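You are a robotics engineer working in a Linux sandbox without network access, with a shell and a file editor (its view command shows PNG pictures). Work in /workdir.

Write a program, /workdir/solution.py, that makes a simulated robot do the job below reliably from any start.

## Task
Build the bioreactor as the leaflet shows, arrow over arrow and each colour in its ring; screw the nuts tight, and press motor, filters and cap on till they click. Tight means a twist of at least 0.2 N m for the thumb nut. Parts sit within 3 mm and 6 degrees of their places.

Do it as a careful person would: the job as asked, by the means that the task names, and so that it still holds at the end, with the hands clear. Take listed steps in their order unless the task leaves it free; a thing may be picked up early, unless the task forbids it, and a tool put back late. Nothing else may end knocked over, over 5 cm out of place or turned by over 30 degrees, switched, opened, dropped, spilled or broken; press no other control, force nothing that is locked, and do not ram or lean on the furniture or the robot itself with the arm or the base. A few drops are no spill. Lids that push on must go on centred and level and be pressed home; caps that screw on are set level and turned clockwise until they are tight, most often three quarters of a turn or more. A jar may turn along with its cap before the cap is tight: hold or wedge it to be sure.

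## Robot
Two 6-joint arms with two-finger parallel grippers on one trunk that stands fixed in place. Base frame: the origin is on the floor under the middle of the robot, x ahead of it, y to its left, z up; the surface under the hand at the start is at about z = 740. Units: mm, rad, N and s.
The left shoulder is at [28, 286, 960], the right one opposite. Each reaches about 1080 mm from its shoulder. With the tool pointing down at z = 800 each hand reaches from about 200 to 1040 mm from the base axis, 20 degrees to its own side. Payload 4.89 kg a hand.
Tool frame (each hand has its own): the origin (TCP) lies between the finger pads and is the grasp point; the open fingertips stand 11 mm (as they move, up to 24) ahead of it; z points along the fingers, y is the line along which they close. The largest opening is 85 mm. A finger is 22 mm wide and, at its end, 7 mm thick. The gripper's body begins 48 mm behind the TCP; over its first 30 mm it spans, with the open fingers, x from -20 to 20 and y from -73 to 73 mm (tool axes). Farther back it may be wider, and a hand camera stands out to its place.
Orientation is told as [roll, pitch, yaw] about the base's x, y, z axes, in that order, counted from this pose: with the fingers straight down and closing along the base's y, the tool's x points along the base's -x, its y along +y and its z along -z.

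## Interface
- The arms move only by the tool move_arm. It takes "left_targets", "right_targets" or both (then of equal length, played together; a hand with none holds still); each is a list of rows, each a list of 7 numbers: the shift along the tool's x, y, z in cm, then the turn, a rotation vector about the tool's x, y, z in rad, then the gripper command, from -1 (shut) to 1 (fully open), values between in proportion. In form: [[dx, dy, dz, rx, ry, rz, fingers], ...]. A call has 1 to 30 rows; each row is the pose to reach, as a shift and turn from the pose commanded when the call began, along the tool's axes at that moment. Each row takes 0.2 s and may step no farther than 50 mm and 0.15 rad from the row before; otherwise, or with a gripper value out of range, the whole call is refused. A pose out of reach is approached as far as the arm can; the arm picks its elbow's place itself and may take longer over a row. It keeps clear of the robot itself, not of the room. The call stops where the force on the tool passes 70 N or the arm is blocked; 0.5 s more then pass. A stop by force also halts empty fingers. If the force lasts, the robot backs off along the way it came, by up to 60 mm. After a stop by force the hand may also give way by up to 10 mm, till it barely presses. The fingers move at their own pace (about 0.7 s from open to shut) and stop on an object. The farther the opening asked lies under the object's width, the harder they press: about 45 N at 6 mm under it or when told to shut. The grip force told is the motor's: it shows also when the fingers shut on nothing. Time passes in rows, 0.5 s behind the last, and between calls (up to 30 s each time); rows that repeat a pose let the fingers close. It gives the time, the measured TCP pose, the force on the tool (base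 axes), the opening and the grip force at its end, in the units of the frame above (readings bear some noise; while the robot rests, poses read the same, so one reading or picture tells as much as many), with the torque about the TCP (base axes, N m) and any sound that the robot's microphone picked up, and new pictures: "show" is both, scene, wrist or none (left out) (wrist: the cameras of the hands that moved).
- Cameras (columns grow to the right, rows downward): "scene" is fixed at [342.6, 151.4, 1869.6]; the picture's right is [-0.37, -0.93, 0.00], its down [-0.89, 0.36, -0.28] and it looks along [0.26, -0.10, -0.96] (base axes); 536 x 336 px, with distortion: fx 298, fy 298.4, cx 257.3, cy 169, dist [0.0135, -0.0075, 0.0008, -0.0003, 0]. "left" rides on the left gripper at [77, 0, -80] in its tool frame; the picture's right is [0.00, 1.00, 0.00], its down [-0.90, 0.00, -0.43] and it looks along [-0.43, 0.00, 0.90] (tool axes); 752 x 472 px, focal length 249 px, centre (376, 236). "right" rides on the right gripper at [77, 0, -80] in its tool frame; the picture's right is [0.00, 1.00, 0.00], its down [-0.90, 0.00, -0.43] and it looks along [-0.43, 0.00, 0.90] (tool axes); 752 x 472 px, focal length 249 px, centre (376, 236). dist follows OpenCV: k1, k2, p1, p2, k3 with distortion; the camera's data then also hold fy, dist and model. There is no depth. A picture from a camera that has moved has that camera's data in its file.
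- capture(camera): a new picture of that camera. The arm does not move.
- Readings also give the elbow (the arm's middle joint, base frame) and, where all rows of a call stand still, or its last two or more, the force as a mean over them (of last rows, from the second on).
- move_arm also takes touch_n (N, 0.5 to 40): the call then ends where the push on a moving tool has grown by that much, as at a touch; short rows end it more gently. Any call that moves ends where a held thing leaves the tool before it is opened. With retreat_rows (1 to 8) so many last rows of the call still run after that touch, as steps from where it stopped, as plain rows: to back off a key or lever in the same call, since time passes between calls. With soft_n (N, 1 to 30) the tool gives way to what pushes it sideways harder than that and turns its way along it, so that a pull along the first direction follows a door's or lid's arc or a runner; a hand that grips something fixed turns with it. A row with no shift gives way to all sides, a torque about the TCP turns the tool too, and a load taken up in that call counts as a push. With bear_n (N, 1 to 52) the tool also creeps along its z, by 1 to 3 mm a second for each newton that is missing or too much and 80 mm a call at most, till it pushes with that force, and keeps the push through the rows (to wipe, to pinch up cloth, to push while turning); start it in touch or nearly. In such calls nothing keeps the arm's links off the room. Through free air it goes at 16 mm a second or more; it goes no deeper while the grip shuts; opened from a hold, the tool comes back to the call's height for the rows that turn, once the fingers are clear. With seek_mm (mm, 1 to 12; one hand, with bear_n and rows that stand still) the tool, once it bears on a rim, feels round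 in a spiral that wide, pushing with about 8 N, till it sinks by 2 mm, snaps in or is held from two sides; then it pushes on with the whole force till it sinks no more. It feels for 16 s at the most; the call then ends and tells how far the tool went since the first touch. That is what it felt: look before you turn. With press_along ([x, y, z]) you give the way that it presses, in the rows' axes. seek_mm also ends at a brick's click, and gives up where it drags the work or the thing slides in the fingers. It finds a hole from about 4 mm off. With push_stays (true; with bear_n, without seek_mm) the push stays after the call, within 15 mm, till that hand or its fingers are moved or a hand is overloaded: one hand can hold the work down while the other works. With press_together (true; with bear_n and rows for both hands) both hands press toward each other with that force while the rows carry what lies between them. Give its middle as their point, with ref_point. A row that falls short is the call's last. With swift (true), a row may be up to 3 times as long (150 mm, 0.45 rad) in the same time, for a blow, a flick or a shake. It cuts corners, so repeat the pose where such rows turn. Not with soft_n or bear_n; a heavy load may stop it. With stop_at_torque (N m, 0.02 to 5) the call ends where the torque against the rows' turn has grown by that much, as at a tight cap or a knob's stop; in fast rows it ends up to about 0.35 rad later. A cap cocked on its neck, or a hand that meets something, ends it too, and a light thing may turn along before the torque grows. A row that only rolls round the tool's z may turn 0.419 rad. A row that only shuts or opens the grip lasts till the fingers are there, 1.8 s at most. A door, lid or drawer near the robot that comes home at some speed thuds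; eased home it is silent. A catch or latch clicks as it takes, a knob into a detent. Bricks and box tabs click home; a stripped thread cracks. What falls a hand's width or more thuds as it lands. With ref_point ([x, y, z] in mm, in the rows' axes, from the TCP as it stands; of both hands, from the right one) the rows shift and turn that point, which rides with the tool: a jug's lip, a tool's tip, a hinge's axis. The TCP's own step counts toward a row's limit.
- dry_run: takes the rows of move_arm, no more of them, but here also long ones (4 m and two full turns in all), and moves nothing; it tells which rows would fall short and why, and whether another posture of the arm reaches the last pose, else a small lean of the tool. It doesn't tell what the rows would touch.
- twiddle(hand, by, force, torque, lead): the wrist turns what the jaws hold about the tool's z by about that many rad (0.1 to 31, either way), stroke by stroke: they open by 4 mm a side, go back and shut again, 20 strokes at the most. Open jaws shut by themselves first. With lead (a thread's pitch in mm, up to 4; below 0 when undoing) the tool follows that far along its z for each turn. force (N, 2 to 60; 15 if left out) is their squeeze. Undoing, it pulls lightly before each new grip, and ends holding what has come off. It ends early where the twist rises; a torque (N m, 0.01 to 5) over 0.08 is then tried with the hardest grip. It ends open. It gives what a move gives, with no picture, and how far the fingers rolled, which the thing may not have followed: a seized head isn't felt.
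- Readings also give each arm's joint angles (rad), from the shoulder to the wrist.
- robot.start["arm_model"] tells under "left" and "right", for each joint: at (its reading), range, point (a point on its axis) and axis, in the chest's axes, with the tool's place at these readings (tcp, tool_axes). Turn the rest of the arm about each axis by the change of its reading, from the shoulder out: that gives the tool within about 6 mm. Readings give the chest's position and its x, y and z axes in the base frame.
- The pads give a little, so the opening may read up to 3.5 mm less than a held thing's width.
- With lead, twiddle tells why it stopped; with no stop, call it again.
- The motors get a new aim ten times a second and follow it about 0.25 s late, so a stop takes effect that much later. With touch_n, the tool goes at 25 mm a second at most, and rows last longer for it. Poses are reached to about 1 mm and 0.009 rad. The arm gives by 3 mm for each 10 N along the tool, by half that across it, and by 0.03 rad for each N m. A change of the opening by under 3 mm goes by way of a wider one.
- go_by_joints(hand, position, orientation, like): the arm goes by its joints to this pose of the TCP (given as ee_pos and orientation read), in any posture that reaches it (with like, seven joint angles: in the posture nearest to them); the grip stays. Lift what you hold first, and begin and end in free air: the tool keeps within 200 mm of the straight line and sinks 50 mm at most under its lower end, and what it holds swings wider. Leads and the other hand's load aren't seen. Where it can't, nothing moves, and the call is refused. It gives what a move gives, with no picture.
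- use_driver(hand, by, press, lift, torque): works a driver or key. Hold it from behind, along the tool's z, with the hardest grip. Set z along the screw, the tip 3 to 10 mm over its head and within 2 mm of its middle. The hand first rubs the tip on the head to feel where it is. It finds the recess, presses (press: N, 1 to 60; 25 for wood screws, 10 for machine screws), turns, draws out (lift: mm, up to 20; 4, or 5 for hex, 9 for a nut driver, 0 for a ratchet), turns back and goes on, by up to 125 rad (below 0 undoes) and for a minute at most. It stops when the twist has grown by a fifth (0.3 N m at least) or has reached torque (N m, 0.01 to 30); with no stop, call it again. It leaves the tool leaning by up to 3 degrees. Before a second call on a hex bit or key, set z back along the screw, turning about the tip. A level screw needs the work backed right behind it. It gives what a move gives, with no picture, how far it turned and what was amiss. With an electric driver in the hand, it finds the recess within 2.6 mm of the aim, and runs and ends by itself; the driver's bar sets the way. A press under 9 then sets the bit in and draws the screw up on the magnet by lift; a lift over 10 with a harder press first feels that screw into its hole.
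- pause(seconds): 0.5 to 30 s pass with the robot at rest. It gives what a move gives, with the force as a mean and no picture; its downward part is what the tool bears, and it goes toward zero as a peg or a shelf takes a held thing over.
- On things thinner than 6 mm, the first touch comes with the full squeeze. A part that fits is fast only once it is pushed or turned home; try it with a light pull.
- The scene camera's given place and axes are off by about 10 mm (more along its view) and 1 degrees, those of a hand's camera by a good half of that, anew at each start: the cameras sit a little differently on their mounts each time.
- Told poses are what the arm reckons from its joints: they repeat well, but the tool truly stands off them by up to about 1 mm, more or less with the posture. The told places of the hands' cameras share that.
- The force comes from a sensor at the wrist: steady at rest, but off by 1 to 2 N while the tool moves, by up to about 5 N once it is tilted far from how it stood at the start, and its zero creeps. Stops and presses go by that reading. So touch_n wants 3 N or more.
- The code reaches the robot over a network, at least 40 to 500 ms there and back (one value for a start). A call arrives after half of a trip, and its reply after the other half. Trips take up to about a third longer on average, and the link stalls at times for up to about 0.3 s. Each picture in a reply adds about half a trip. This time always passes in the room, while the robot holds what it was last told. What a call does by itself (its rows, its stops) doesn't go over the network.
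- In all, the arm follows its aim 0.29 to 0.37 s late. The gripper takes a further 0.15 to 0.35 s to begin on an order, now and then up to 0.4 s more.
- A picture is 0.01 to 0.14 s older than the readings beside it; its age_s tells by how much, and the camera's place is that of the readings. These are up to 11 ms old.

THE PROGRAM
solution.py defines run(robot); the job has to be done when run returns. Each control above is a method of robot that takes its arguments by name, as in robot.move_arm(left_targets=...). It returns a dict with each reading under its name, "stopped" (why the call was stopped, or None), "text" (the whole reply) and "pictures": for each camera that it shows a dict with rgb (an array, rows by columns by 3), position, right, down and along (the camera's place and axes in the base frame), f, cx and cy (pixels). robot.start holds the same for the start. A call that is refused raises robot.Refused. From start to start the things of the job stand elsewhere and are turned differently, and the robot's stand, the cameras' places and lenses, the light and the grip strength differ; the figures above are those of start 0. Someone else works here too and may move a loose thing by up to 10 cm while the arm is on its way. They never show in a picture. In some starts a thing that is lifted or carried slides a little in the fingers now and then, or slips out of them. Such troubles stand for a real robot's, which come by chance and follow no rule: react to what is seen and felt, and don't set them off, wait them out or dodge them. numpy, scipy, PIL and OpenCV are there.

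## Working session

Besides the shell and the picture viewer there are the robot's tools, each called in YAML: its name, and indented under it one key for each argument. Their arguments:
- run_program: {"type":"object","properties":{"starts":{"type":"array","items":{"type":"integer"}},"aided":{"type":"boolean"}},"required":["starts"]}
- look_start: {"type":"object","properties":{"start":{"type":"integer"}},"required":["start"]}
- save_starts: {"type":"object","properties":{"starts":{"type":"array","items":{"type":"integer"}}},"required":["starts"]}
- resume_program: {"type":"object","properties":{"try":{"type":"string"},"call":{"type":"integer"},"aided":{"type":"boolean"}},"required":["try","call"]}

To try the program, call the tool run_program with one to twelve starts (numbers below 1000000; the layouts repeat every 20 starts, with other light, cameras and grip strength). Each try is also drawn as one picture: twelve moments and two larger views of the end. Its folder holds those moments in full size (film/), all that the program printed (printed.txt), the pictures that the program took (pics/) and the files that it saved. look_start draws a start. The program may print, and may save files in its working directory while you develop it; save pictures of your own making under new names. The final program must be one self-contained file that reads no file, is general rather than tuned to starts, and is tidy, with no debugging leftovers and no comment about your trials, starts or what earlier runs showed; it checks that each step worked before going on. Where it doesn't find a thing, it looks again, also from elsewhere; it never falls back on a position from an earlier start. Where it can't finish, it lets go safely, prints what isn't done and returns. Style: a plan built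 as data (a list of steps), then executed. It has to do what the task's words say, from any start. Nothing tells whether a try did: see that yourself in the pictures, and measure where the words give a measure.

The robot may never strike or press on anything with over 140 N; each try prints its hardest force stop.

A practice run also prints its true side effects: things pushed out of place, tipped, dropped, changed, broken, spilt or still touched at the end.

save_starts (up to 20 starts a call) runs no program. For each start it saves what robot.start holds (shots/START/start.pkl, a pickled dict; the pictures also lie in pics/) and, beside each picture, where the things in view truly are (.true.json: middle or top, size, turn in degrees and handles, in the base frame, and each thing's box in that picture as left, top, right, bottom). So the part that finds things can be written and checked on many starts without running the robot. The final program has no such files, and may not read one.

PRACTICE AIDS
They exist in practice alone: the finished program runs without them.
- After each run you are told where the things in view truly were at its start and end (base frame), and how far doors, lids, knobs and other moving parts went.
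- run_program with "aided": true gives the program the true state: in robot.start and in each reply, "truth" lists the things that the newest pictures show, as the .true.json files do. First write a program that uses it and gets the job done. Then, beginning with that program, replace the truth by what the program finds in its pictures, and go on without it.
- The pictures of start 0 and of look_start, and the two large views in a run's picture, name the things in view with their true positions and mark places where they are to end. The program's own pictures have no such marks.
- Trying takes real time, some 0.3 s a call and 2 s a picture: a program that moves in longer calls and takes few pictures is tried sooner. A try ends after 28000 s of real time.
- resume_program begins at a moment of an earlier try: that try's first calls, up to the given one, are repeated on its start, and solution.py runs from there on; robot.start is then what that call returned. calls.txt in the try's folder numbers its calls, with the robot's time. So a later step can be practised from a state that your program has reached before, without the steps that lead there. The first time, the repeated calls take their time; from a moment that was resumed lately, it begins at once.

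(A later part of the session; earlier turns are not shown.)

```bash
cd /workdir && wc -l src/*.py && cat src/a_head.py src/b_geom.py src/c_parts.py
```

```text
   14 src/a_head.py
  181 src/b_geom.py
  129 src/c_parts.py
  217 src/d_vision.py
  189 src/e_find.py
  179 src/f_hand.py
  195 src/g_plan.py
  447 src/h_build.py
 1551 total
"""Builds the bench bioreactor of the leaflet with two arms and their hand cameras.

Every part is a set of tubes and boxes. The same shapes serve to find the part in
pictures, to keep the hands clear of it, and to check that it sits in its place.
Lengths are in mm, angles in rad, poses are 4 x 4 matrices in the base frame.
"""
from collections import namedtuple
from functools import cached_property, lru_cache
from itertools import product

import cv2
import numpy as np
from scipy.spatial.transform import Rotation

# ----------------------------------------------------------------------------- geometry

UP = np.array([0.0, 0.0, 1.0])
Tube = namedtuple("Tube", "colour r z0 z1 bore x y", defaults=(0.0, 0.0, 0.0))
Box = namedtuple("Box", "colour x0 x1 y0 y1 z0 z1")
Line = namedtuple("Line", "colour a b")


def shift(x=0.0, y=0.0, z=0.0):
    pose = np.eye(4)
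    pose[:3, 3] = x, y, z
    return pose


def turn(x=0.0, y=0.0, z=0.0):
    pose = np.eye(4)
    pose[:3, :3] = Rotation.from_rotvec([x, y, z]).as_matrix()
    return pose


def inverse(pose):
    return np.linalg.inv(pose)


def carry(pose, points):
    return np.asarray(points, float) @ pose[:3, :3].T + pose[:3, 3]


def rotvec(pose):
    return Rotation.from_matrix(pose[:3, :3]).as_rotvec()


def heading(pose):
    return np.arctan2(pose[1, 0], pose[0, 0])


def lean(pose):
    return np.arccos(np.clip(pose[2, 2], -1, 1))


def wrap(angle):
    return (angle + np.pi) % (2 * np.pi) - np.pi


def unit(v):
    return v / (np.linalg.norm(v, axis=-1, keepdims=True) + 1e-12)


def polar(r, degrees):
    return r * np.cos(np.radians(degrees)), r * np.sin(np.radians(degrees))


def first(entry):
    return entry[0]


def ramp(value, low, high):
    return np.clip((value - low) / (high - low), 0, 1)


def nudged(pose, step):
    """The pose shifted by step[:3] and turned about its own origin by step[3:], in base axes."""
    new = turn(*step[3:]) @ pose
    new[:3, 3] = pose[:3, 3] + step[:3]
    return new


def slab(origin, rays, low, high):
    a, b = (low - origin) / rays, (high - origin) / rays
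    return np.minimum(a, b), np.maximum(a, b)


class Body:
    """A rigid thing: its solids in its own frame, and its pose."""

    def __init__(self, name, solids, pose=None):
        self.name, self.solids, self.pose = name, solids, pose
        self.tubes = np.array([s[1:] for s in solids if isinstance(s, Tube)], float).reshape(-1, 6)
        self.boxes = np.array([s[1:] for s in solids if isinstance(s, Box)], float).reshape(-1, 6)
        r, z0, z1, _, x, y = self.tubes.T
        bounds = np.vstack([np.c_[x - r, x + r, y - r, y + r, z0, z1], self.boxes])
        self.low, self.high = bounds[:, ::2].min(0), bounds[:, 1::2].max(0)
        self.radius = np.linalg.norm(self.high - self.low) / 2
        self.round = not len(self.boxes) and not self.tubes[:, 4:].any()

    def at(self, pose):
        return Body(self.name, self.solids, pose)

    @property
    def place(self):
        return self.pose[:3, 3]

    @property
    def middle(self):
        return carry(self.pose, (self.low + self.high) / 2)

    def hides(self, eye, points, grow):
        """Which points lie behind this body, grown by some mm, as seen from the eye."""
        rays = points - eye
        along = np.clip(rays @ (self.middle - eye) / np.sum(rays ** 2, 1), 0, 1)
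        near = np.linalg.norm(eye + along[:, None] * rays - self.middle, axis=1) < self.radius + abs(grow)
        hidden = np.zeros(len(points), bool)
        if not near.any():
            return hidden
        o = carry(inverse(self.pose), eye)
        d = (rays[near] @ self.pose[:3, :3] + 1e-9).T[:, :, None]
        spans = [slab(o[k], d[k], self.boxes[:, 2 * k] - grow, self.boxes[:, 2 * k + 1] + grow) for k in range(3)]
        enter, leave = np.max([s[0] for s in spans], 0), np.min([s[1] for s in spans], 0)
        hit = np.any((enter < np.minimum(leave, 1)) & (leave > 0), 1)
        r, z0, z1, bore, x, y = self.tubes.T
        flat = d[0] ** 2 + d[1] ** 2
        mid = ((x - o[0]) * d[0] + (y - o[1]) * d[1]) / flat
        miss = (x - o[0]) ** 2 + (y - o[1]) ** 2 - mid ** 2 * flat
        outer = np.sqrt(np.maximum((r + grow) ** 2 - miss, 0) / flat)
        inner = np.sqrt(np.maximum(np.where(bore > 0, bore - grow, 0) ** 2 - miss, 0) / flat)
        enter, leave = slab(o[2], d[2], z0 - grow, z1 + grow)
        enter, leave = np.maximum(enter, mid - outer), np.minimum(leave, mid + outer)
        enter = np.where(abs(enter - mid) < inner, mid + inner, enter)
        thick = z1 - z0 + 2 * grow > 0
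        hidden[near] = hit | np.any((enter < np.minimum(leave, 1)) & (leave > 0) & thick, 1)
        return hidden

    def gap(self, points):
        """Distance of each point from the body; below zero inside it."""
        p = carry(inverse(self.pose), points)
        r, z0, z1, bore, x, y = self.tubes.T
        out = np.hypot(p[:, :1] - x, p[:, 1:2] - y)
        across = np.maximum(out - r, np.where(bore > 0, bore - out, -np.inf))
        height = np.maximum(z0 - p[:, 2:], p[:, 2:] - z1)
        tubes = np.hypot(np.maximum(across, 0), np.maximum(height, 0)) + np.minimum(np.maximum(across, height), 0)
        q = np.maximum(self.boxes[:, ::2] - p[:, None], p[:, None] - self.boxes[:, 1::2])
        boxes = np.linalg.norm(np.maximum(q, 0), axis=2) + np.minimum(q.max(2), 0)
        return np.hstack([tubes, boxes]).min(1)

    def skin(self, spacing):
        """Points all over the surface, in the body's frame."""
        def steps(a, b):
            return np.linspace(a, b, int(np.ceil((b - a) / spacing)) + 1)
        points = []
        for r, z0, z1, bore, x, y in self.tubes:
            rings = [(r, z) for z in steps(z0, z1)] + [(s, z) for s in steps(bore, r)[:-1] for z in (z0, z1)]
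            points += [circle(s, z, x, y, spacing)[0] for s, z in rings]
        for box in self.boxes:
            grid = np.stack(np.meshgrid(*[steps(*box[k:k + 2]) for k in (0, 2, 4)]), -1).reshape(-1, 3)
            points.append(grid[np.any((grid == box[::2]) | (grid == box[1::2]), 1)])
        return np.vstack(points)

    def outline(self, eye, spacing):
        """Points on the edges that may show from the eye, and the edges' directions (own frame)."""
        eye = carry(inverse(self.pose), eye)
        edges = []
        for s in self.solids:
            if s.colour is None:
                continue
            if isinstance(s, Tube):
                edges += [circle(r, z, s.x, s.y, spacing) for r in {s.r, s.bore} - {0} for z in {s.z0, s.z1}]
                bearing = np.arctan2(eye[1] - s.y, eye[0] - s.x)
                graze = np.arccos(min(1, s.r / (np.hypot(eye[0] - s.x, eye[1] - s.y) + 1e-9)))
                for a in (bearing - graze, bearing + graze) if graze > 0 and s.z1 - s.z0 > 2 else ():
                    x, y = s.x + s.r * np.cos(a), s.y + s.r * np.sin(a)
                    edges.append(segment((x, y, s.z0), (x, y, s.z1), spacing))
            elif isinstance(s, Line):
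                edges.append(segment(s.a, s.b, spacing))
            else:
                corners = np.array([[x, y, z] for x in s[1:3] for y in s[3:5] for z in s[5:7]])
                edges += [segment(corners[i], corners[i | bit], spacing)
                          for i in range(8) for bit in (1, 2, 4) if not i & bit]
        return np.vstack([e[0] for e in edges]), np.vstack([e[1] for e in edges])


def circle(r, z, x, y, spacing):
    a = np.linspace(0, 2 * np.pi, int(np.clip(2 * np.pi * r / spacing, 8, 96)), endpoint=False)
    return np.c_[x + r * np.cos(a), y + r * np.sin(a), z + 0 * a], np.c_[-np.sin(a), np.cos(a), 0 * a]


def segment(a, b, spacing):
    a, b = np.array(a, float), np.array(b, float)
    n = int(min(np.linalg.norm(b - a) / spacing, 30))
    return a + ((np.arange(n) + 0.5) / max(n, 1))[:, None] * (b - a), np.tile(unit(b - a), (n, 1))


# ----------------------------------------------------------------------------- the parts

TABLE = 740.0
STUDS = [polar(72, a) for a in (90, 215, 325)]
PORTS = {c: polar(38, 60 * k) for k, c in enumerate(("yellow", "purple", "dark", "green", "red", "blue"))}
PORT_BORES = dict(yellow=4.5, purple=4.5, dark=6.6, green=4.5, red=7.6, blue=7.6)
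RINGS = dict(green=(126, 48), yellow=(126, 0), blue=(126, -48))
RACK_HOLES = dict(red=(-75, -24), blue=(-25, -24), yellow=(25, -24), green=(75, -24), purple=(75, 24),
                  dark=(20, 24), tan=(-50, 24))
DECK, RACK_TOP = 24.0, 107.0
NUTS = ("nut 1", "nut 2", "nut 3")


def bottle(colour):
    return [Tube(None, 16, 0, 1.4), Tube("label", 16.9, 1.4, 53), Tube(None, 14, 53, 60), Tube(colour, 12.2, 60.2, 72.5)]


def probe(colour, r):
    return [Tube("steel", r, 0, 79), Tube(colour, 7.9, 79.2, 109.2), Tube("steel", 4.8, 109.2, 118.3)]


def pipe(colour, length):
    return [Tube("steel", 3, 0, length), Tube(colour, 7.9, length, length + 20),
            Tube("steel", 2.8, length + 20, length + 29.6)]


def air_filter(colour):
    return [Tube("white", 6, 0, 11.5), Tube(None, 13.5, 11.5, 12.5), Tube(colour, 14, 12.5, 19.2),
            Tube("white", 14, 20, 20), Tube("white", 3, 20, 32)]


def on_leaflet(y, up):
    return up / 2, y, 12 + up * np.sqrt(0.75)


def frame_lines(y0, y1, up0, up1):
    corners = [on_leaflet(*c) for c in ((y0, up0), (y1, up0), (y1, up1), (y0, up1))]
    return [Line("print", corners[k - 1], corners[k]) for k in range(4)]


SHAPES = {
    "stand": [Box("slate", -96, 154, -88, 92, 6, DECK), Tube("steel", 62, DECK, 42, 57.5)]
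    + [Tube(c, 21.5, DECK, 38, 17.8, *xy) for c, xy in RINGS.items()]
    + [Tube("steel", r, z0, z1, 0, *xy) for xy in STUDS for r, z0, z1 in ((5, DECK, 116), (3, 116, 137))],
    "rack": [Box("white", -108.5, 108.5, -52.5, 52.5, 92, RACK_TOP), Box(None, -107, 107, -51, 51, 0, 92)],
    "leaflet": [Box(None, 3 + 0.577 * z, 175, -209, 209, z - 10, z + 12) for z in range(0, 260, 12)]
    + frame_lines(-166, -71, 9, 77) + frame_lines(-202, 202, 5, 267) + frame_lines(-202, 202, 92, 179),
    "head plate": [Tube("steel", 84, 0, 8, 18), Tube("steel", 22, 8, 25, 18)]
    + [Tube(c, 10.4, 8, 12, PORT_BORES[c], *xy) for c, xy in PORTS.items()]
    + [Tube("dark", 3.55, 8, 8, 0, *xy) for xy in STUDS],
    "strip": [Box("steel", -80, 80, -15, 15, 0, 9)] + [Tube("steel", 2.3, 9, 12, 0, x) for x in (-55, 0, 55)],
    "vessel": [Tube(None, 54.5, 0, 86, 52), Tube(None, 62, 86, 90, 52), Tube("glass", 62, 90, 90, 52),
               Tube("glass", 54.5, 0, 0)],
    "gasket": [Tube("red", 50, 0, 9, 47), Tube("red", 62, 9, 12, 47)],
    "stirrer": [Tube(None, 16, 0, 13), Tube("steel", 3, 13, 76), Tube("tan", 17.8, 77, 97), Tube("tan", 20.9, 97.5, 101.3),
                Tube("tan", 14.8, 101.3, 117.4), Tube("steel", 4.6, 117.4, 127.3)],
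    "temperature probe": probe("yellow", 3), "oxygen probe": probe("blue", 6), "acidity probe": probe("red", 6),
    "condenser": [Tube("steel", 5, 0, 15), Tube("dark", 10.2, 17.3, 28.8), Tube("steel", 10, 28.8, 63),
                  Tube("steel", 2.8, 64, 74.7)],
    "sampling pipe": pipe("purple", 71), "sparger": pipe("green", 83),
    "green bottle": bottle("green"), "yellow bottle": bottle("yellow"), "blue bottle": bottle("blue"),
    "motor": [Tube("steel", 15.8, 0, 11), Tube("dark", 15.8, 11, 45.6), Tube(None, 14, 45.6, 47.6), Tube("dark", 14, 47.6, 47.6),
              Tube("steel", 3.9, 47.6, 52.5)],
    **{nut: [Tube(None, 7.5, 0, 5), Tube("dark", 13.3, 5, 16, 3.2)] for nut in NUTS},
    "cap": [Tube("purple", 6.2, 0, 11), Tube("purple", 7.4, 11, 20.6), Tube(None, 6, 20.6, 22)],
    "exhaust filter": air_filter("dark"), "air filter": air_filter("green"),
}


@lru_cache(maxsize=None)
def part_skin(name):
    return Body(name, SHAPES[name]).skin(12)


def spot(colour, inner, outer, z, x=0.0, y=0.0):
    """A ring of colour, and its surround that is of another."""
    return [Mark(colour, inner, outer, x, y, z, 1), Mark(colour, outer + 3, outer + 9, x, y, z, -1)]


def seat_depth(name):
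    """How far a probe or pipe hangs below its collar."""
    return SHAPES[name][0].z1


Mark = namedtuple("Mark", "colour inner outer x y z weight")
RACKED = {"temperature probe": "yellow", "oxygen probe": "blue", "acidity probe": "red",
          "condenser": "dark", "sampling pipe": "purple", "sparger": "green"}
MARKS = {
    "stand": [m for c, xy in RINGS.items() for m in spot(c, 15, 22, 36, *xy)],
    "rack": [m for n, c in RACKED.items() if c != "dark" for m in spot(c, 0, 8, RACK_TOP + 15, *RACK_HOLES[c])],
    "leaflet": [Mark("dark", inner, outer, *on_leaflet(y, up), weight) for inner, outer, y, up, weight in (
        (0, 16, 30, 33, 1), (0, 9, -155, 25, 0.5), (0, 9, -155, 62, 0.5), (0, 6, -78, 16, 0.5), (0, 6, -78, 70, 0.5),
        (0, 14, -42, 45, -1), (0, 14, 98, 45, -1), (0, 10, -186, 45, -1))],
    "strip": [Mark("glass", 0, 2, x, y, 10, 1 if abs(y) == 15 else -1) for x in (-70, -28, 28, 70) for y in (-26, -15, 0, 15, 26)]
    + [Mark("glass", 0, 2, x, 0, 10, 2) for x in (-80, -55, 0, 55, 80)],
    "head plate": [m for c, xy in PORTS.items() for m in spot(c, 4, 10, 12, *xy)],
    "gasket": spot("red", 48, 61, 11),
    "vessel": [Mark("glass", 56, 63, 0, 0, 90, 1), Mark("glass", 66, 72, 0, 0, 90, -0.5), Mark("glass", 42, 49, 0, 0, 90, -0.5)],
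    "stirrer": spot("tan", 0, 17, 102),
    **{f"{c} bottle": spot(c, 0, 12, 69) for c in RINGS},
    "motor": spot("dark", 5, 15, 40),
    **{nut: spot("dark", 0, 13, 12) for nut in NUTS},
    "cap": spot("purple", 0, 7, 15),
    "air filter": spot("white", 0, 13, 20), "exhaust filter": spot("white", 0, 13, 20),
}


def fingertip(width):
    """How far the fingertips stand ahead of the TCP at this opening."""
    return np.sqrt(57.15 ** 2 - (width / 2 - 4.9) ** 2) - 32


def gripper(width, pose=None):
    """The fingers and their links in the tool frame, with the pads' clean edges as lines."""
    tip, w = fingertip(width), width / 2
    boxes = [(11, w, w + 7, tip - 37.5, tip), (8, w + 7, w + 14, tip - 40, tip - 6),
             (15, w, w + 22, tip - 50, tip - 38), (15, w + 15, w + 35, tip - 58, tip - 43),
             (20, min(w, 15), w + 14, -60, tip - 48), (11, w + 22, 48 + 0.7 * w, -60, tip - 55),
             (20, 0, 68 + 0.2 * w, -93, -58)]
    lines = [((x, y, tip - 36), (x, y, tip - 6)) for x, y in ((-11, w), (11, w + 1.45), (11, w + 6.65))]
    lines += [((-6, w, tip - 0.2), (6, w, tip - 0.2)), ((11, w + 2, tip - 37.5), (11, w + 6, tip - 37.5)),
              ((11, w + 1, tip - 3.3), (11, w + 6, tip - 3.3))]
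    solids = [Box(None, -20, 20, -30, 30, -100, -48)]
    for side in (1, -1):
        solids += [Box(None, -x, x, *sorted((side * y0, side * y1)), z0, z1) for x, y0, y1, z0, z1 in boxes]
        solids += [Line("dark", *(np.array(ends) * [1, side, 1])) for ends in lines]
    return Body("gripper", solids, pose)
```

```bash
cd /workdir && cat src/d_vision.py src/f_hand.py
```

```text
# ----------------------------------------------------------------------------- pictures

HUES = dict(red=(4, 14), yellow=(46, 13), green=(135, 32), blue=(216, 20), purple=(280, 26), tan=(36, 12))
TINTS = (*HUES, "dark", "white")
FLAT = np.array([30, 30, 0.01, 1e-5, 1e-5, 0.2])
FREE = np.array([10, 10, 10, 0.2, 0.2, 0.2])


class Camera:
    """A hand camera: its pose in the tool frame, first as told and then as calibration finds it."""

    def __init__(self, picture, tool):
        told = shift(*picture["position"])
        told[:3, :3] = Rotation.from_matrix(np.array([picture[k] for k in ("right", "down", "along")]).T).as_matrix()
        self.mount = inverse(tool) @ told
        self.grey = None


class View:
    """One picture of a hand camera, with the hand as it stood."""

    def __init__(self, picture, camera, hand):
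        self.rgb = picture["rgb"]
        self.f, self.centre = picture["f"], np.array([picture["cx"], picture["cy"]])
        self.camera, self.hand = camera, hand
        self.maps = {}

    @property
    def pose(self):
        return self.hand.pose @ self.camera.mount

    @property
    def eye(self):
        return self.pose[:3, 3]

    def pixels(self, points):
        pose = self.pose
        q = (points - pose[:3, 3]) @ pose[:3, :3]
        return self.centre + self.f * q[..., :2] / np.maximum(q[..., 2:], 1e-3)

    def inside(self, uv, margin=5):
        return np.all((uv > margin) & (uv < np.array(self.rgb.shape[1::-1]) - 1 - margin), -1)

    def shows(self, points, others=(), grow=1.5):
        """Which points are in the picture and hidden neither by the hand nor by other bodies."""
        seen = self.inside(self.pixels(points))
        eye = self.eye
        for body in [self.hand, *others]:
            if seen.any() and body.name != "vessel":
                seen[seen] = ~body.hides(eye, points[seen], grow)
        return seen

    def table_pixels(self):
        x, y = np.meshgrid(np.arange(450, 1000, 12.0), np.arange(-550, 550, 12.0))
        points = np.c_[x.ravel(), y.ravel(), np.full(x.size, TABLE)]
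        uv = self.pixels(points[self.shows(points)]).astype(int)
        return self.rgb[uv[:, 1], uv[:, 0]]

    @cached_property
    def smooth(self):
        """The picture, slightly blurred, with the table's grey at 1 in every channel."""
        return cv2.GaussianBlur(self.rgb.astype(np.float32) / self.camera.grey, (0, 0), 0.7)

    def open_pixels(self, bodies, cell):
        """For each pixel: 1 where none of the bodies shows, else 0."""
        height, width = self.rgb.shape[:2]
        uv = np.stack(np.meshgrid(np.arange(cell / 2, width, cell), np.arange(cell / 2, height, cell)), -1)
        rays = np.dstack([(uv - self.centre) / self.f, np.ones(uv.shape[:2])])
        eye, far = self.eye, carry(self.pose, 1500 * rays.reshape(-1, 3))
        mask = np.ones(len(far), np.uint8)
        for body in bodies:
            mask[body.hides(eye, far, 3.0)] = 0
        return cv2.resize(mask.reshape(uv.shape[:2]), (width, height), interpolation=cv2.INTER_NEAREST)

    @cached_property
    def free(self):
        return self.open_pixels([self.hand], 8)

    def likeness(self, colour):
        """For each pixel, from 0 to 255, how much it looks like this colour."""
        if colour not in self.maps:
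            hue, saturation, value = cv2.split(cv2.cvtColor(self.smooth, cv2.COLOR_RGB2HSV))
            if colour in HUES:
                middle, width = HUES[colour]
                like = ramp(abs((hue - middle + 180) % 360 - 180), 1.5 * width, width) * ramp(value * saturation, 0.05, 0.12)
                if colour == "tan":
                    like *= ramp(saturation, 0.15, 0.25) * ramp(saturation, 0.68, 0.55)
                else:
                    like *= ramp(saturation, *((0.4, 0.55) if colour == "yellow" else (0.25, 0.42)))
            elif colour == "white":
                like = ramp(value, 0.85, 1.15) * ramp(saturation, 0.3, 0.18)
            elif colour == "glass":
                like = ramp(np.hypot(*np.gradient(value)), 0.008, 0.03)
            else:
                like = ramp(value, 0.75, 0.55) * ramp(value * saturation, 0.2, 0.12)
            self.maps[colour] = (like * 255).astype(np.uint8) * self.free
        return self.maps[colour]


def sample(image, uv):
    uv = uv.astype(np.float32)
    return cv2.remap(image, uv[..., 0], uv[..., 1], cv2.INTER_LINEAR, borderMode=cv2.BORDER_REPLICATE)


def visible_edges(body, view, others):
    """Edge points of the body that the view shows: own frame, pixels, and normals in the picture."""
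    eye = view.eye
    scale = np.linalg.norm(body.middle - eye) / view.f
    own, along = body.outline(eye, 3 * scale)
    points = carry(body.pose, own)
    if body.name == "gripper":
        seen = view.inside(view.pixels(points))
    else:
        seen = view.shows(points, [b for b in others if b.name != body.name])
    if body.name not in ("vessel", "gripper") and seen.any():
        seen[seen] = ~body.hides(eye, points[seen], -0.25)
    points, along = points[seen], along[seen] @ body.pose[:3, :3].T
    uv = view.pixels(points)
    tangent = unit(view.pixels(points + 0.1 * along) - uv)
    return own[seen], uv, tangent[:, ::-1] * [1, -1]


def contrast(view, uv, normal, offsets):
    """The picture's contrast across edges, at offsets (pixels) along their normals."""
    at = uv[:, None] + offsets[:, None] * normal[:, None]
    across, along = 0.6 * normal[:, None], normal[:, None, ::-1] * [1, -1]
    step = sum(sample(view.smooth, at + k * along + across) - sample(view.smooth, at + k * along - across)
               for k in (-1, 0, 1))
    return np.linalg.norm(step, axis=2) / 3


Match = namedtuple("Match", "body view own normal target weight")


def match_edges(body, view, others, reach):
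    """Pairs the body's edge points with the picture's edges within reach (pixels)."""
    own, uv, normal = visible_edges(body, view, others)
    if len(own) < 6:
        return None
    offsets = np.arange(-reach - 0.5, reach + 0.6, 0.5)
    strength = contrast(view, uv, normal, offsets)
    left, mid, right = strength[:, :-2], strength[:, 1:-1], strength[:, 2:]
    peaks = mid * ((mid >= left) & (mid > right))
    best = np.argmax(np.sqrt(peaks) * np.exp(-0.5 * (offsets[1:-1] / reach) ** 2), 1)
    pick = np.arange(len(own)), best
    bend = np.minimum(left[pick] + right[pick] - 2 * mid[pick], -1e-6)
    offset = offsets[best + 1] + np.clip(0.25 * (left[pick] - right[pick]) / bend, -0.25, 0.25)
    faint = 0.35 if body.name == "vessel" else 1.0
    weight = ramp(peaks[pick], 0.025 * faint, 0.15 * faint)
    return Match(body, view, own, normal, np.sum(uv * normal, 1) + offset, weight)


def misfit(match):
    points = carry(match.body.pose, match.own)
    return np.sum(match.view.pixels(points) * match.normal, 1) - match.target, points


def fit(bodies, views, others=(), freedom=FLAT, reaches=(4, 2.5, 1.5), pivot=None, calibrate=False):
    """Moves the bodies, and with calibrate the cameras' mounts, until edges and pictures agree.

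    freedom gives the expected size of the shift and turn along each axis of the base, or of the pivot frame.
    """
    cameras = list(dict.fromkeys(v.camera for v in views)) if calibrate else []
    slot = {id(thing): slice(6 * k, 6 * k + 6) for k, thing in enumerate([*bodies, *cameras])}
    prior = np.diag(np.concatenate([freedom] * len(bodies) + [[8, 8, 8, 0.015, 0.015, 0.015]] * len(cameras)) ** -2.0)
    if pivot is not None:
        lever = np.eye(6)
        lever[:3, 3:] = np.cross(np.eye(3), bodies[0].place - pivot[:3, 3])
        lever = np.kron(np.eye(2), pivot[:3, :3].T) @ lever
        prior = lever.T @ prior @ lever
    for body in bodies:
        spin = np.r_[0, 0, 0, 1e4 * body.round * body.pose[:3, 2]]
        prior[slot[id(body)], slot[id(body)]] += np.outer(spin, spin)
    moved = np.zeros(len(prior))
    for reach in reaches:
        pairs = [(b, v, others) for v in views for b in bodies] + [(v.hand, v, ()) for v in views if calibrate]
        matches = [m for m in (match_edges(*pair, reach) for pair in pairs) if m]
        for _ in range(4):
            system, pull = prior.copy(), -prior @ moved
            for m in matches:
                error, points = misfit(m)
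                axes = m.view.pose[:3, :3]
                q = (points - m.view.eye) @ axes
                g = m.view.f / q[:, 2:] * np.c_[m.normal, -np.sum(m.normal * q[:, :2], 1) / q[:, 2]]
                blocks = {id(m.body): np.c_[g @ axes.T, np.cross(points - m.body.place, g @ axes.T)],
                          id(m.view.camera): -np.c_[g, np.cross(q, g)]}
                blocks = [(slot[key], block) for key, block in blocks.items() if key in slot]
                weight = m.weight / (1 + (error / (0.3 * reach)) ** 2) ** 2
                for rows, a in blocks:
                    pull[rows] -= a.T @ (weight * error)
                    for columns, b in blocks:
                        system[rows, columns] += a.T @ (weight[:, None] * b)
            step = np.linalg.solve(system, pull)
            moved += step
            for body in bodies:
                body.pose = nudged(body.pose, step[slot[id(body)]])
            for camera in cameras:
                part = step[slot[id(camera)]]
                camera.mount = camera.mount @ shift(*part[:3]) @ turn(*part[3:])


def prepare_camera(views):
    """From one camera's views of the table: its grey, and a first correction of its mount by the open fingers."""
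    view = views[0]
    colours = np.vstack([v.table_pixels() for v in views]).astype(np.float32)
    low, high = np.percentile(colours.sum(1), [45, 80])
    view.camera.grey = colours[(colours.sum(1) >= low) & (colours.sum(1) <= high)].mean(0)
    mean = np.mean([np.sqrt(v.rgb.mean(2, dtype=np.float32)) for v in views], 0)
    slopes = np.dstack(np.gradient(cv2.GaussianBlur(mean, (0, 0), 2.0))[::-1])
    own, _, normal = visible_edges(view.hand, view, ())
    points = carry(inverse(view.camera.mount), own)
    offsets = np.mgrid[-22:23:1.5, -22:23:1.5, -22:23:1.5].reshape(3, -1).T
    q = points - offsets[:, None]
    across = np.sum(sample(slopes, view.centre + view.f * q[..., :2] / q[..., 2:]) * normal, 2)
    view.camera.mount = view.camera.mount @ shift(*offsets[np.sqrt(abs(across)).sum(1).argmax()])


# ----------------------------------------------------------------------------- the arms

DOWN = turn(y=np.pi)
OPEN = 85.0
HOUSING = Body("housing", [Box(None, 60, 100, -20, 20, -118, -82), Box(None, -58, -30, -20, 20, -124, -82),
                           Tube(None, 40, -190, -98)]).skin(14)


def tool_pose(place, yaw=0.0, pitch=0.0):
    """The tool pointing down, swung forward by pitch and then turned by yaw."""
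    return shift(*place) @ turn(z=yaw) @ turn(y=-pitch) @ DOWN


@lru_cache(maxsize=None)
def hand_skin(width):
    return np.vstack([gripper(width).skin(8), HOUSING])


class Trouble(Exception):
    """Something did not go as it should."""


Posture = namedtuple("Posture", "spare bearing roll joints")


class Hand:
    """One arm: what it can reach, and its moves."""

    def __init__(self, robot, name):
        self.robot, self.name = robot, name
        self.side = 1 if name == "left" else -1
        self.shoulder = np.array(robot.start["chest position"]) + robot.start["arm_model"][name]["point"][0]
        self.reply = robot.start
        self.camera = Camera(robot.start["pictures"][name], self.pose)
        self.opening = OPEN
        self.load, self.load_width = None, 0.0
        self.heard = ""

    def reading(self, key):
        return np.array(self.reply[f"{self.name}_{key}"], float)

    @property
    def pose(self):
        pose = shift(*self.reading("ee_pos"))
        pose[:3, :3] = Rotation.from_euler("xyz", self.reading("orientation")).as_matrix()
        return pose @ DOWN

    @property
    def width(self):
        return float(self.reading("gripper_width"))

    @property
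    def clicked(self):
        return "snap" in self.heard or "click" in self.heard

    def posture(self, tool):
        """For a tool pose: the reach to spare, the arm's bearing, the wrist's roll, and points along the arm."""
        wrist = tool[:3, 3] - 242 * tool[:3, 2] - self.shoulder
        bearing = np.arctan2(wrist[1], wrist[0]) + self.side * np.arcsin(min(1, 134 / np.hypot(*wrist[:2])))
        ahead, across = np.array([np.cos(bearing), np.sin(bearing), 0]), np.array([-np.sin(bearing), np.cos(bearing), 0])
        link = unit(np.cross(tool[:3, 2], across))
        end = wrist - 100 * link + 127 * self.side * across
        span = np.hypot(end @ ahead, end[2])
        rise = np.arctan2(end[2], end @ ahead) + np.arccos(np.clip((span ** 2 + 425 ** 2 - 392 ** 2) / (850 * span), -1, 1))
        elbow = 425 * (np.cos(rise) * ahead + np.sin(rise) * UP)
        roll = np.arctan2(np.cross(link, tool[:3, 0]) @ tool[:3, 2], -link @ tool[:3, 0])
        joints = [wrist, wrist - 50 * link, wrist - 100 * link, (wrist - 100 * link + end) / 2, *np.linspace(end, elbow, 7)]
        return Posture(min(816 - span, span - 190, 100 * (3.0 - abs(roll))), bearing, roll, np.array(joints) + self.shoulder)

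    def gaps(self, tool, width, bodies, load=None):
        """How far the hand, its arm and its load stay from each of the bodies, and last from the table."""
        skin = carry(tool, hand_skin(round(width)))
        above_table = skin[:, 2].min() - TABLE
        if load:
            skin = np.vstack([skin, carry(tool @ load.pose, part_skin(load.name))])
        joints, gaps = self.posture(tool).joints, []
        for body in bodies:
            own = carry(inverse(body.pose), skin)
            near = np.all((own > body.low - 30) & (own < body.high + 30), 1)
            by_arm = body.gap(joints).min() - 56 if joints[:, 2].min() < body.middle[2] + body.radius + 86 else 30
            gaps.append(min(30, by_arm, body.gap(skin[near]).min() if near.any() else 30))
        return np.array(gaps + [above_table + 4])

    def glide(self, start, goal):
        """A function that gives the poses from start (0) to goal (1), rolling the way that the wrist allows."""
        ends = []
        for tool in (start, goal):
            frame = tool @ DOWN
            yaw = np.arctan2(frame[1, 0] - frame[0, 1], frame[0, 0] + frame[1, 1])
            posture = self.posture(tool)
            guess = posture.bearing + posture.roll
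            ends.append(np.r_[tool[:3, 3], guess + wrap(yaw - guess), rotvec(turn(z=-yaw) @ frame)])

        def between(share):
            v = ends[0] + share * (ends[1] - ends[0])
            return shift(*v[:3]) @ turn(z=v[3]) @ turn(*v[4:]) @ DOWN
        change = ends[1] - ends[0]
        return between, np.linalg.norm(change[:3]), abs(change[3]) + np.linalg.norm(change[4:])

    def path(self, goals, step):
        """Row poses through the goals; long legs start and end gently."""
        poses = [self.pose]
        for goal in goals:
            between, length, angle = self.glide(poses[-1], goal)
            n = int(np.ceil(max(length / step, angle / 0.14, 1e-3)))
            if length > 0.5 or angle > 0.02 or goal is goals[-1]:
                paces = np.r_[0.35, np.ones(n - 1), 0.45, 0.2] if length > 30 and step > 10 else np.ones(n)
                poses += [between(share) for share in np.cumsum(paces) / paces.sum()]
        return poses[1:]

    def send(self, rows, show="none", **options):
        """One call with these shifts (mm) and turns. Gives the reason for a stop, or None."""
        rows = np.c_[np.array(rows) * [0.1, 0.1, 0.1, 1, 1, 1], np.full(len(rows), 2 * self.opening / OPEN - 1)]
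        try:
            self.reply = self.robot.move_arm(**{self.name + "_targets": rows.tolist()}, show=show, **options)
        except self.robot.Refused as refusal:
            raise Trouble(f"a move was refused: {refusal}") from None
        self.heard += str(self.reply.get("heard") or "")
        stop = self.reply["stopped"]
        gone = self.width < 2 or "left the tool" in (stop or "")
        if self.load and (gone or self.width < self.load_width - 3):
            name, self.load, self.load_width = self.load.name, None if gone else self.load, self.width
            raise Trouble(f"the {name} slipped")
        return stop

    def play(self, poses, show="none", **options):
        """Runs the row poses, in as many calls as they take. Gives the reason for a stop, or None."""
        origin, stop = self.pose, None
        while poses and not stop:
            rows = []
            for pose in poses[:30]:
                relative = inverse(origin) @ pose
                rows.append([*relative[:3, 3], *rotvec(relative)])
                if np.linalg.norm(rows[-1][3:]) > 2.7:
                    break
            origin, poses = poses[len(rows) - 1], poses[len(rows):]
            stop = self.send(rows, "none" if poses else show, **options)
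        return stop

    def move(self, *goals, step=45, **options):
        return self.play(self.path(goals, step), **options)

    def twist(self, angle, pace, about, start=None, **options):
        """Goes to a start pose close by, then turns clockwise about the upright through a point, by pace a row."""
        own = inverse(self.pose)
        lead = np.zeros(3) if start is None else carry(own, start)
        axis = own[:3, :3] @ -UP
        if axis[2] > 0.9995:
            axis = UP
        else:
            pace, options["ref_point"] = min(pace, 0.14), carry(own, about).tolist()
        count = min(int(np.ceil(abs(angle) / pace)), 29)
        turns = np.sign(angle) * np.minimum(pace * np.arange(start is None, count + 1), abs(angle))
        return self.send([[*lead, *(a * axis)] for a in turns], **options)

    def press(self, force, rows=1, **options):
        """Bears straight down with this force."""
        return self.send([np.zeros(6)] * rows, bear_n=force, press_along=(-self.pose[2, :3]).tolist(), **options)

    def wiggle(self, force, reach, swing):
        """Bears down lightly while the tool circles and swivels, by a little more each row."""
        k = np.arange(30)
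        size = np.minimum((k + 4) / 20, 1) * (k < 28)
        down = -self.pose[2, :3]
        shifts = reach * np.c_[np.cos(0.8 * k), np.sin(0.8 * k), 0 * k] @ self.pose[:3, :3]
        rows = size[:, None] * np.c_[shifts, np.outer(swing * np.sin(0.47 * k), down)]
        return self.send(rows, bear_n=force, press_along=down.tolist())

    def grip(self, opening, **options):
        self.opening = float(np.clip(opening, 0, OPEN))
        return self.play([self.pose], **options)

    def view(self):
        """The picture that came with the last move, or else a new one."""
        if self.name not in (self.reply.get("pictures") or {}):
            self.play([self.pose], show="wrist")
        return View(self.reply["pictures"][self.name], self.camera, gripper(self.width, self.pose))
```

```bash
cd /workdir && cat src/g_plan.py
```

```text
# ----------------------------------------------------------------------------- the plan

Grip = namedtuple("Grip", "z width depth side", defaults=(0.0,))
Step = namedtuple("Step", "action part base seat entry grip", defaults=(None,) * 4)


def port_step(part, grip):
    depth = seat_depth(part)
    return Step("set", part, "head plate", (*PORTS[RACKED[part]], 12 - depth), depth, grip)


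# A step: what is done; the part; what it sits on, and where in that thing's frame; how far above its seat it
# begins to engage; where it is gripped (height, width, fingertips' depth below that, offset from the axis).
PLAN = [
    *[Step("set", f"{c} bottle", "stand", (*RINGS[c], DECK), 14, Grip(66, 24, 5.5)) for c in ("yellow", "green", "blue")],
    Step("set", "vessel", "stand", (0, 0, DECK), 18, Grip(88, 10, 14, 57)),
    Step("set", "gasket", "vessel", (0, 0, 81), 9, Grip(10.5, 15, 4, 54.5)),
    Step("set", "head plate", "stand", (0, 0, 117), 20, Grip(19, 44, 5.5)),
    *[Step("screw", nut, "head plate", (*xy, 14), 6, Grip(10.5, 27, 6)) for nut, xy in zip(NUTS, STUDS)],
    Step("tighten", "nuts"),
    Step("set", "stirrer", "head plate", (0, 0, -72), 97, Grip(110, 29, 7.5)),
    port_step("temperature probe", Grip(101, 16, 8)),
    port_step("oxygen probe", Grip(101, 16, 8)),
    port_step("acidity probe", Grip(101, 16, 8)),
    port_step("sampling pipe", Grip(84, 16, 7)),
    port_step("sparger", Grip(96, 16, 7)),
    port_step("condenser", Grip(55, 20, 8)),
    Step("click", "motor", "stirrer", (0, 0, 118), 10, Grip(37, 31, 9)),
    Step("click", "cap", "sampling pipe", (0, 0, 91), 10, Grip(13, 13, 6)),
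    Step("click", "air filter", "sparger", (0, 0, 103), 10, Grip(26, 6, 4.5)),
    Step("click", "exhaust filter", "condenser", (0, 0, 64), 10, Grip(26, 6, 4.5)),
]
STEPS = {step.part: step for step in PLAN if step.grip}
RELAY_GRIPS = {"air filter": Grip(16, 28, 3), "exhaust filter": Grip(16, 28, 3)}
STEEPEST = dict(set=60, screw=24, click=24, relay=180)  # degrees between the fingers and the part's axis

# Tool poses (x, y, z, yaw in degrees) from which the whole table is seen, and where an idle hand waits.
SURVEY = dict(left=[(760, 420, 1060, -20), (770, 170, 1060, -90), (520, 150, 1040, 0), (600, 300, 1040, 90), (520, 480, 1040, 10)],
              right=[(520, -170, 1040, 0), (780, -190, 1060, 80), (850, -380, 1030, 150), (790, -430, 1040, 0),
                     (620, -280, 1040, -90), (520, -480, 1040, -15)])
PARKING = dict(left=(440, 560, 1060, 10), right=(440, -560, 1060, -10))


# ----------------------------------------------------------------------------- choosing grasps and ways

PICK_MARGIN, RELEASE_MARGIN = 12.0, 6.0
FLIGHT = TABLE + 140
Transfer = namedtuple("Transfer", "cost hand grasp pick place")
SPINS = [turn(z=a) for a in np.radians(np.arange(0, 360, 10))]


def raised(pose, by):
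    return shift(z=by) @ pose


def grasp_pose(grip, pitch, side=1):
    """The tool in the part's frame; a pitched finger's foremost corner stays where a straight one's tip would be."""
    rise = np.sign(np.cos(pitch)) * (grip.depth * (abs(np.cos(pitch)) - 1) + 11 * abs(np.sin(pitch)))
    return shift(y=side * grip.side, z=grip.z + rise) @ turn(y=-pitch) @ DOWN @ shift(z=grip.depth - fingertip(grip.width))


def off_table(tool, grip):
    """The tool pose, raised as far as keeps the fingertips off the table."""
    corners = [(x, y, fingertip(grip.width)) for x in (-10, 10) for y in (-grip.width / 2 - 10, grip.width / 2 + 10)]
    return raised(tool, max(0, TABLE + 1.5 - carry(tool, corners)[:, 2].min()))


def purchase(body, grip, grasp):
    """How many mm of the part's flank lie between the pads; 0 where the fingers would run into the part."""
    own = body.at(np.eye(4))
    if own.gap(carry(grasp, hand_skin(grip.width + 6))).min() < 0.5:
        return 0
    line = np.outer(np.arange(0.5, body.high[2]), UP) + [0, np.sign(grasp[1, 3]) * grip.side, 0]
    flank = np.min([own.gap(line + [0, y, 0]) for y in (grip.width / 2 - 1, 1 - grip.width / 2)], 0) < 0.3
    x, _, z = carry(inverse(grasp), line[flank]).T
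    return np.sum((abs(x) < 11) & (z < fingertip(grip.width)))


def clamped(held, grip, grasp):
    """A part's pose in the tool frame, once the pads have centred it and squared it up."""
    centre, axis = carry(held, [0, np.sign(grasp[1, 3]) * grip.side, grip.z]), held[:3, 2]
    return shift(centre[0], 0, centre[2]) @ turn(*np.cross(axis, unit(axis * [1, 0, 1]))) @ shift(*-centre) @ held


def lift_height(name):
    return 15 + seat_depth(name) if name in RACKED else 25


def stance_cost(hand, tool, width, lift, bodies):
    """How awkward it is to come down to a tool pose, and to rise from it by lift; infinite where it can't be done."""
    if tool[2, 2] > -0.45:
        return np.inf
    postures = [hand.posture(raised(tool, z)) for z in (0, lift)]
    spare = min(p.spare for p in postures)
    if spare < 4:
        return np.inf
    gaps = hand.gaps(tool, width, bodies)
    for z in (15, 40) if gaps.min() > 0.5 else ():
        gaps = np.minimum(gaps, hand.gaps(raised(tool, z), width, bodies))
    if gaps.min() <= 0.5:
        return np.inf
    return 12 * np.exp(-gaps / 4).sum() + 4 * np.exp(-spare / 25) + 0.25 * abs(postures[0].roll) + 10 * (1 + tool[2, 2])


def grasp_choices(body, grip, pitch, goal):
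    """Grasps of this pitch, each with the poses that the part may be taken to have, as it is round or not."""
    for side in (1, -1) if grip.side else (1,):
        grasp = grasp_pose(grip, pitch, side)
        if not body.round:
            yield from ((spin @ grasp, [body.pose]) for spin in SPINS)
        elif lean(body.pose) < 0.1:
            yield grasp, [body.pose @ spin for spin in SPINS]
        else:
            level = body.pose @ turn(z=np.arctan2(body.pose[2, 1], body.pose[2, 0]))
            for roll, lower in product(np.radians([0, 180, 20, -20, 160, -160]), (0, 5) if body.name in RACKED else (0,)):
                start, cleared = level @ turn(z=roll), shift(z=-lower) @ grasp
                for pose in (start, goal):
                    cleared = inverse(pose) @ off_table(pose @ cleared, grip)
                if (start @ cleared)[2, 2] < -0.45:
                    yield cleared, [start]


def plan_transfer(hands, body, goal, step, bodies):
    """The best way for one hand to take a part and bring it to a goal pose, or None."""
    grip, ways = step.grip, []
    spins = [shift(*goal[:3, 3]) @ spin @ shift(*-goal[:3, 3]) for spin in SPINS] if body.round else [np.eye(4)]
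    for pitch in np.radians(sorted(range(-STEEPEST[step.action], STEEPEST[step.action] + 1, 12), key=abs)):
        surcharge = 6 * abs(pitch) + 2 * (pitch < 0)
        if ways and min(w.cost for w in ways) < 2 * surcharge + 4:
            break
        for (grasp, starts), hand in product(grasp_choices(body, grip, pitch, goal), hands):
            cost, pick = min(((stance_cost(hand, start @ grasp, grip.width + PICK_MARGIN, lift_height(body.name), bodies)
                               + 40 * abs((start @ grasp)[2, 1]), start @ grasp) for start in starts), key=first)
            hold = purchase(body, grip, grasp) if np.isfinite(cost) else 0
            if hold > 2:
                more, place = min(((stance_cost(hand, spin @ goal @ grasp, grip.width + RELEASE_MARGIN, step.entry + 25, bodies),
                                    spin @ goal @ grasp) for spin in spins), key=first)
                ways.append(Transfer(cost + more + surcharge + 20 / hold, hand, grasp, pick, place))
    return min((w for w in ways if np.isfinite(w.cost)), key=first, default=None)


def plan_relay(hands, body, goal, step, rests, bodies):
    """A way to set a part down in one of the rests, upright or at least less upturned, from where it can go on."""
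    relay = step._replace(action="relay", entry=lift_height(body.name) - 15, grip=RELAY_GRIPS.get(body.name, step.grip))
    for tilt, rest in product(np.radians([0, 70, -70]), rests):
        if tilt == 0 and plan_transfer(hands, body.at(rest), goal, step, bodies):
            way = plan_transfer(hands, body, rest, relay, bodies)
        elif tilt != 0 and lean(body.pose) > np.radians(100):
            pose = rest @ turn(y=tilt)
            way = plan_transfer(hands, body, raised(pose, TABLE - carry(pose, part_skin(body.name))[:, 2].min()), relay, bodies)
        else:
            continue
        if way:
            return relay, way
    raise Trouble(f"no hand can bring the {step.part} to its place")


def within_reach(hand, tool):
    """The tool pose, drawn in toward the shoulder as far as it takes to reach it."""
    inward = unit((hand.shoulder - tool[:3, 3]) * [1, 1, 0])
    for _ in range(40):
        if hand.posture(tool).spare > 3:
            break
        tool = shift(*(5 * inward)) @ tool
    return tool


def plan_route(hand, goal, bodies):
    """Two poses by way of which the hand gets to the goal: up, across as low as is safe, and down."""
    start, width = hand.pose, max(hand.width, hand.opening)
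    skin = hand_skin(round(width))
    if hand.load:
        skin = np.vstack([skin, carry(hand.load.pose, part_skin(hand.load.name))])
    low = max(start[2, 3], goal[2, 3])
    if np.linalg.norm((goal - start)[:2, 3]) > 60:
        low = max(low, *(FLIGHT - (skin @ tool[2, :3]).min() for tool in (start, goal)))
    routes = []
    for z in low + np.arange(0, 260, 20):
        corners = [start, *(within_reach(hand, raised(tool, z - tool[2, 3])) for tool in (start, goal)), goal]
        margin = np.inf
        for leg in (1, 0, 2):
            between, length, angle = hand.glide(*corners[leg:leg + 2])
            for share in np.linspace(0, 1, int(length / 20 + angle / 0.15) + 2) if margin > -30 else ():
                tool = between(share)
                wanted = 20 if leg == 1 else min(3, np.linalg.norm((tool - corners[3 * (leg // 2)])[:2, 3]) - 3)
                margin = min(margin, hand.gaps(tool, width, bodies, hand.load).min() - wanted)
        routes.append((margin, corners[1:3]))
        if margin >= 0:
            break
    margin, corners = max(routes, key=first)
    if margin < -16:
        raise Trouble("there is no clear way")
    return corners
```

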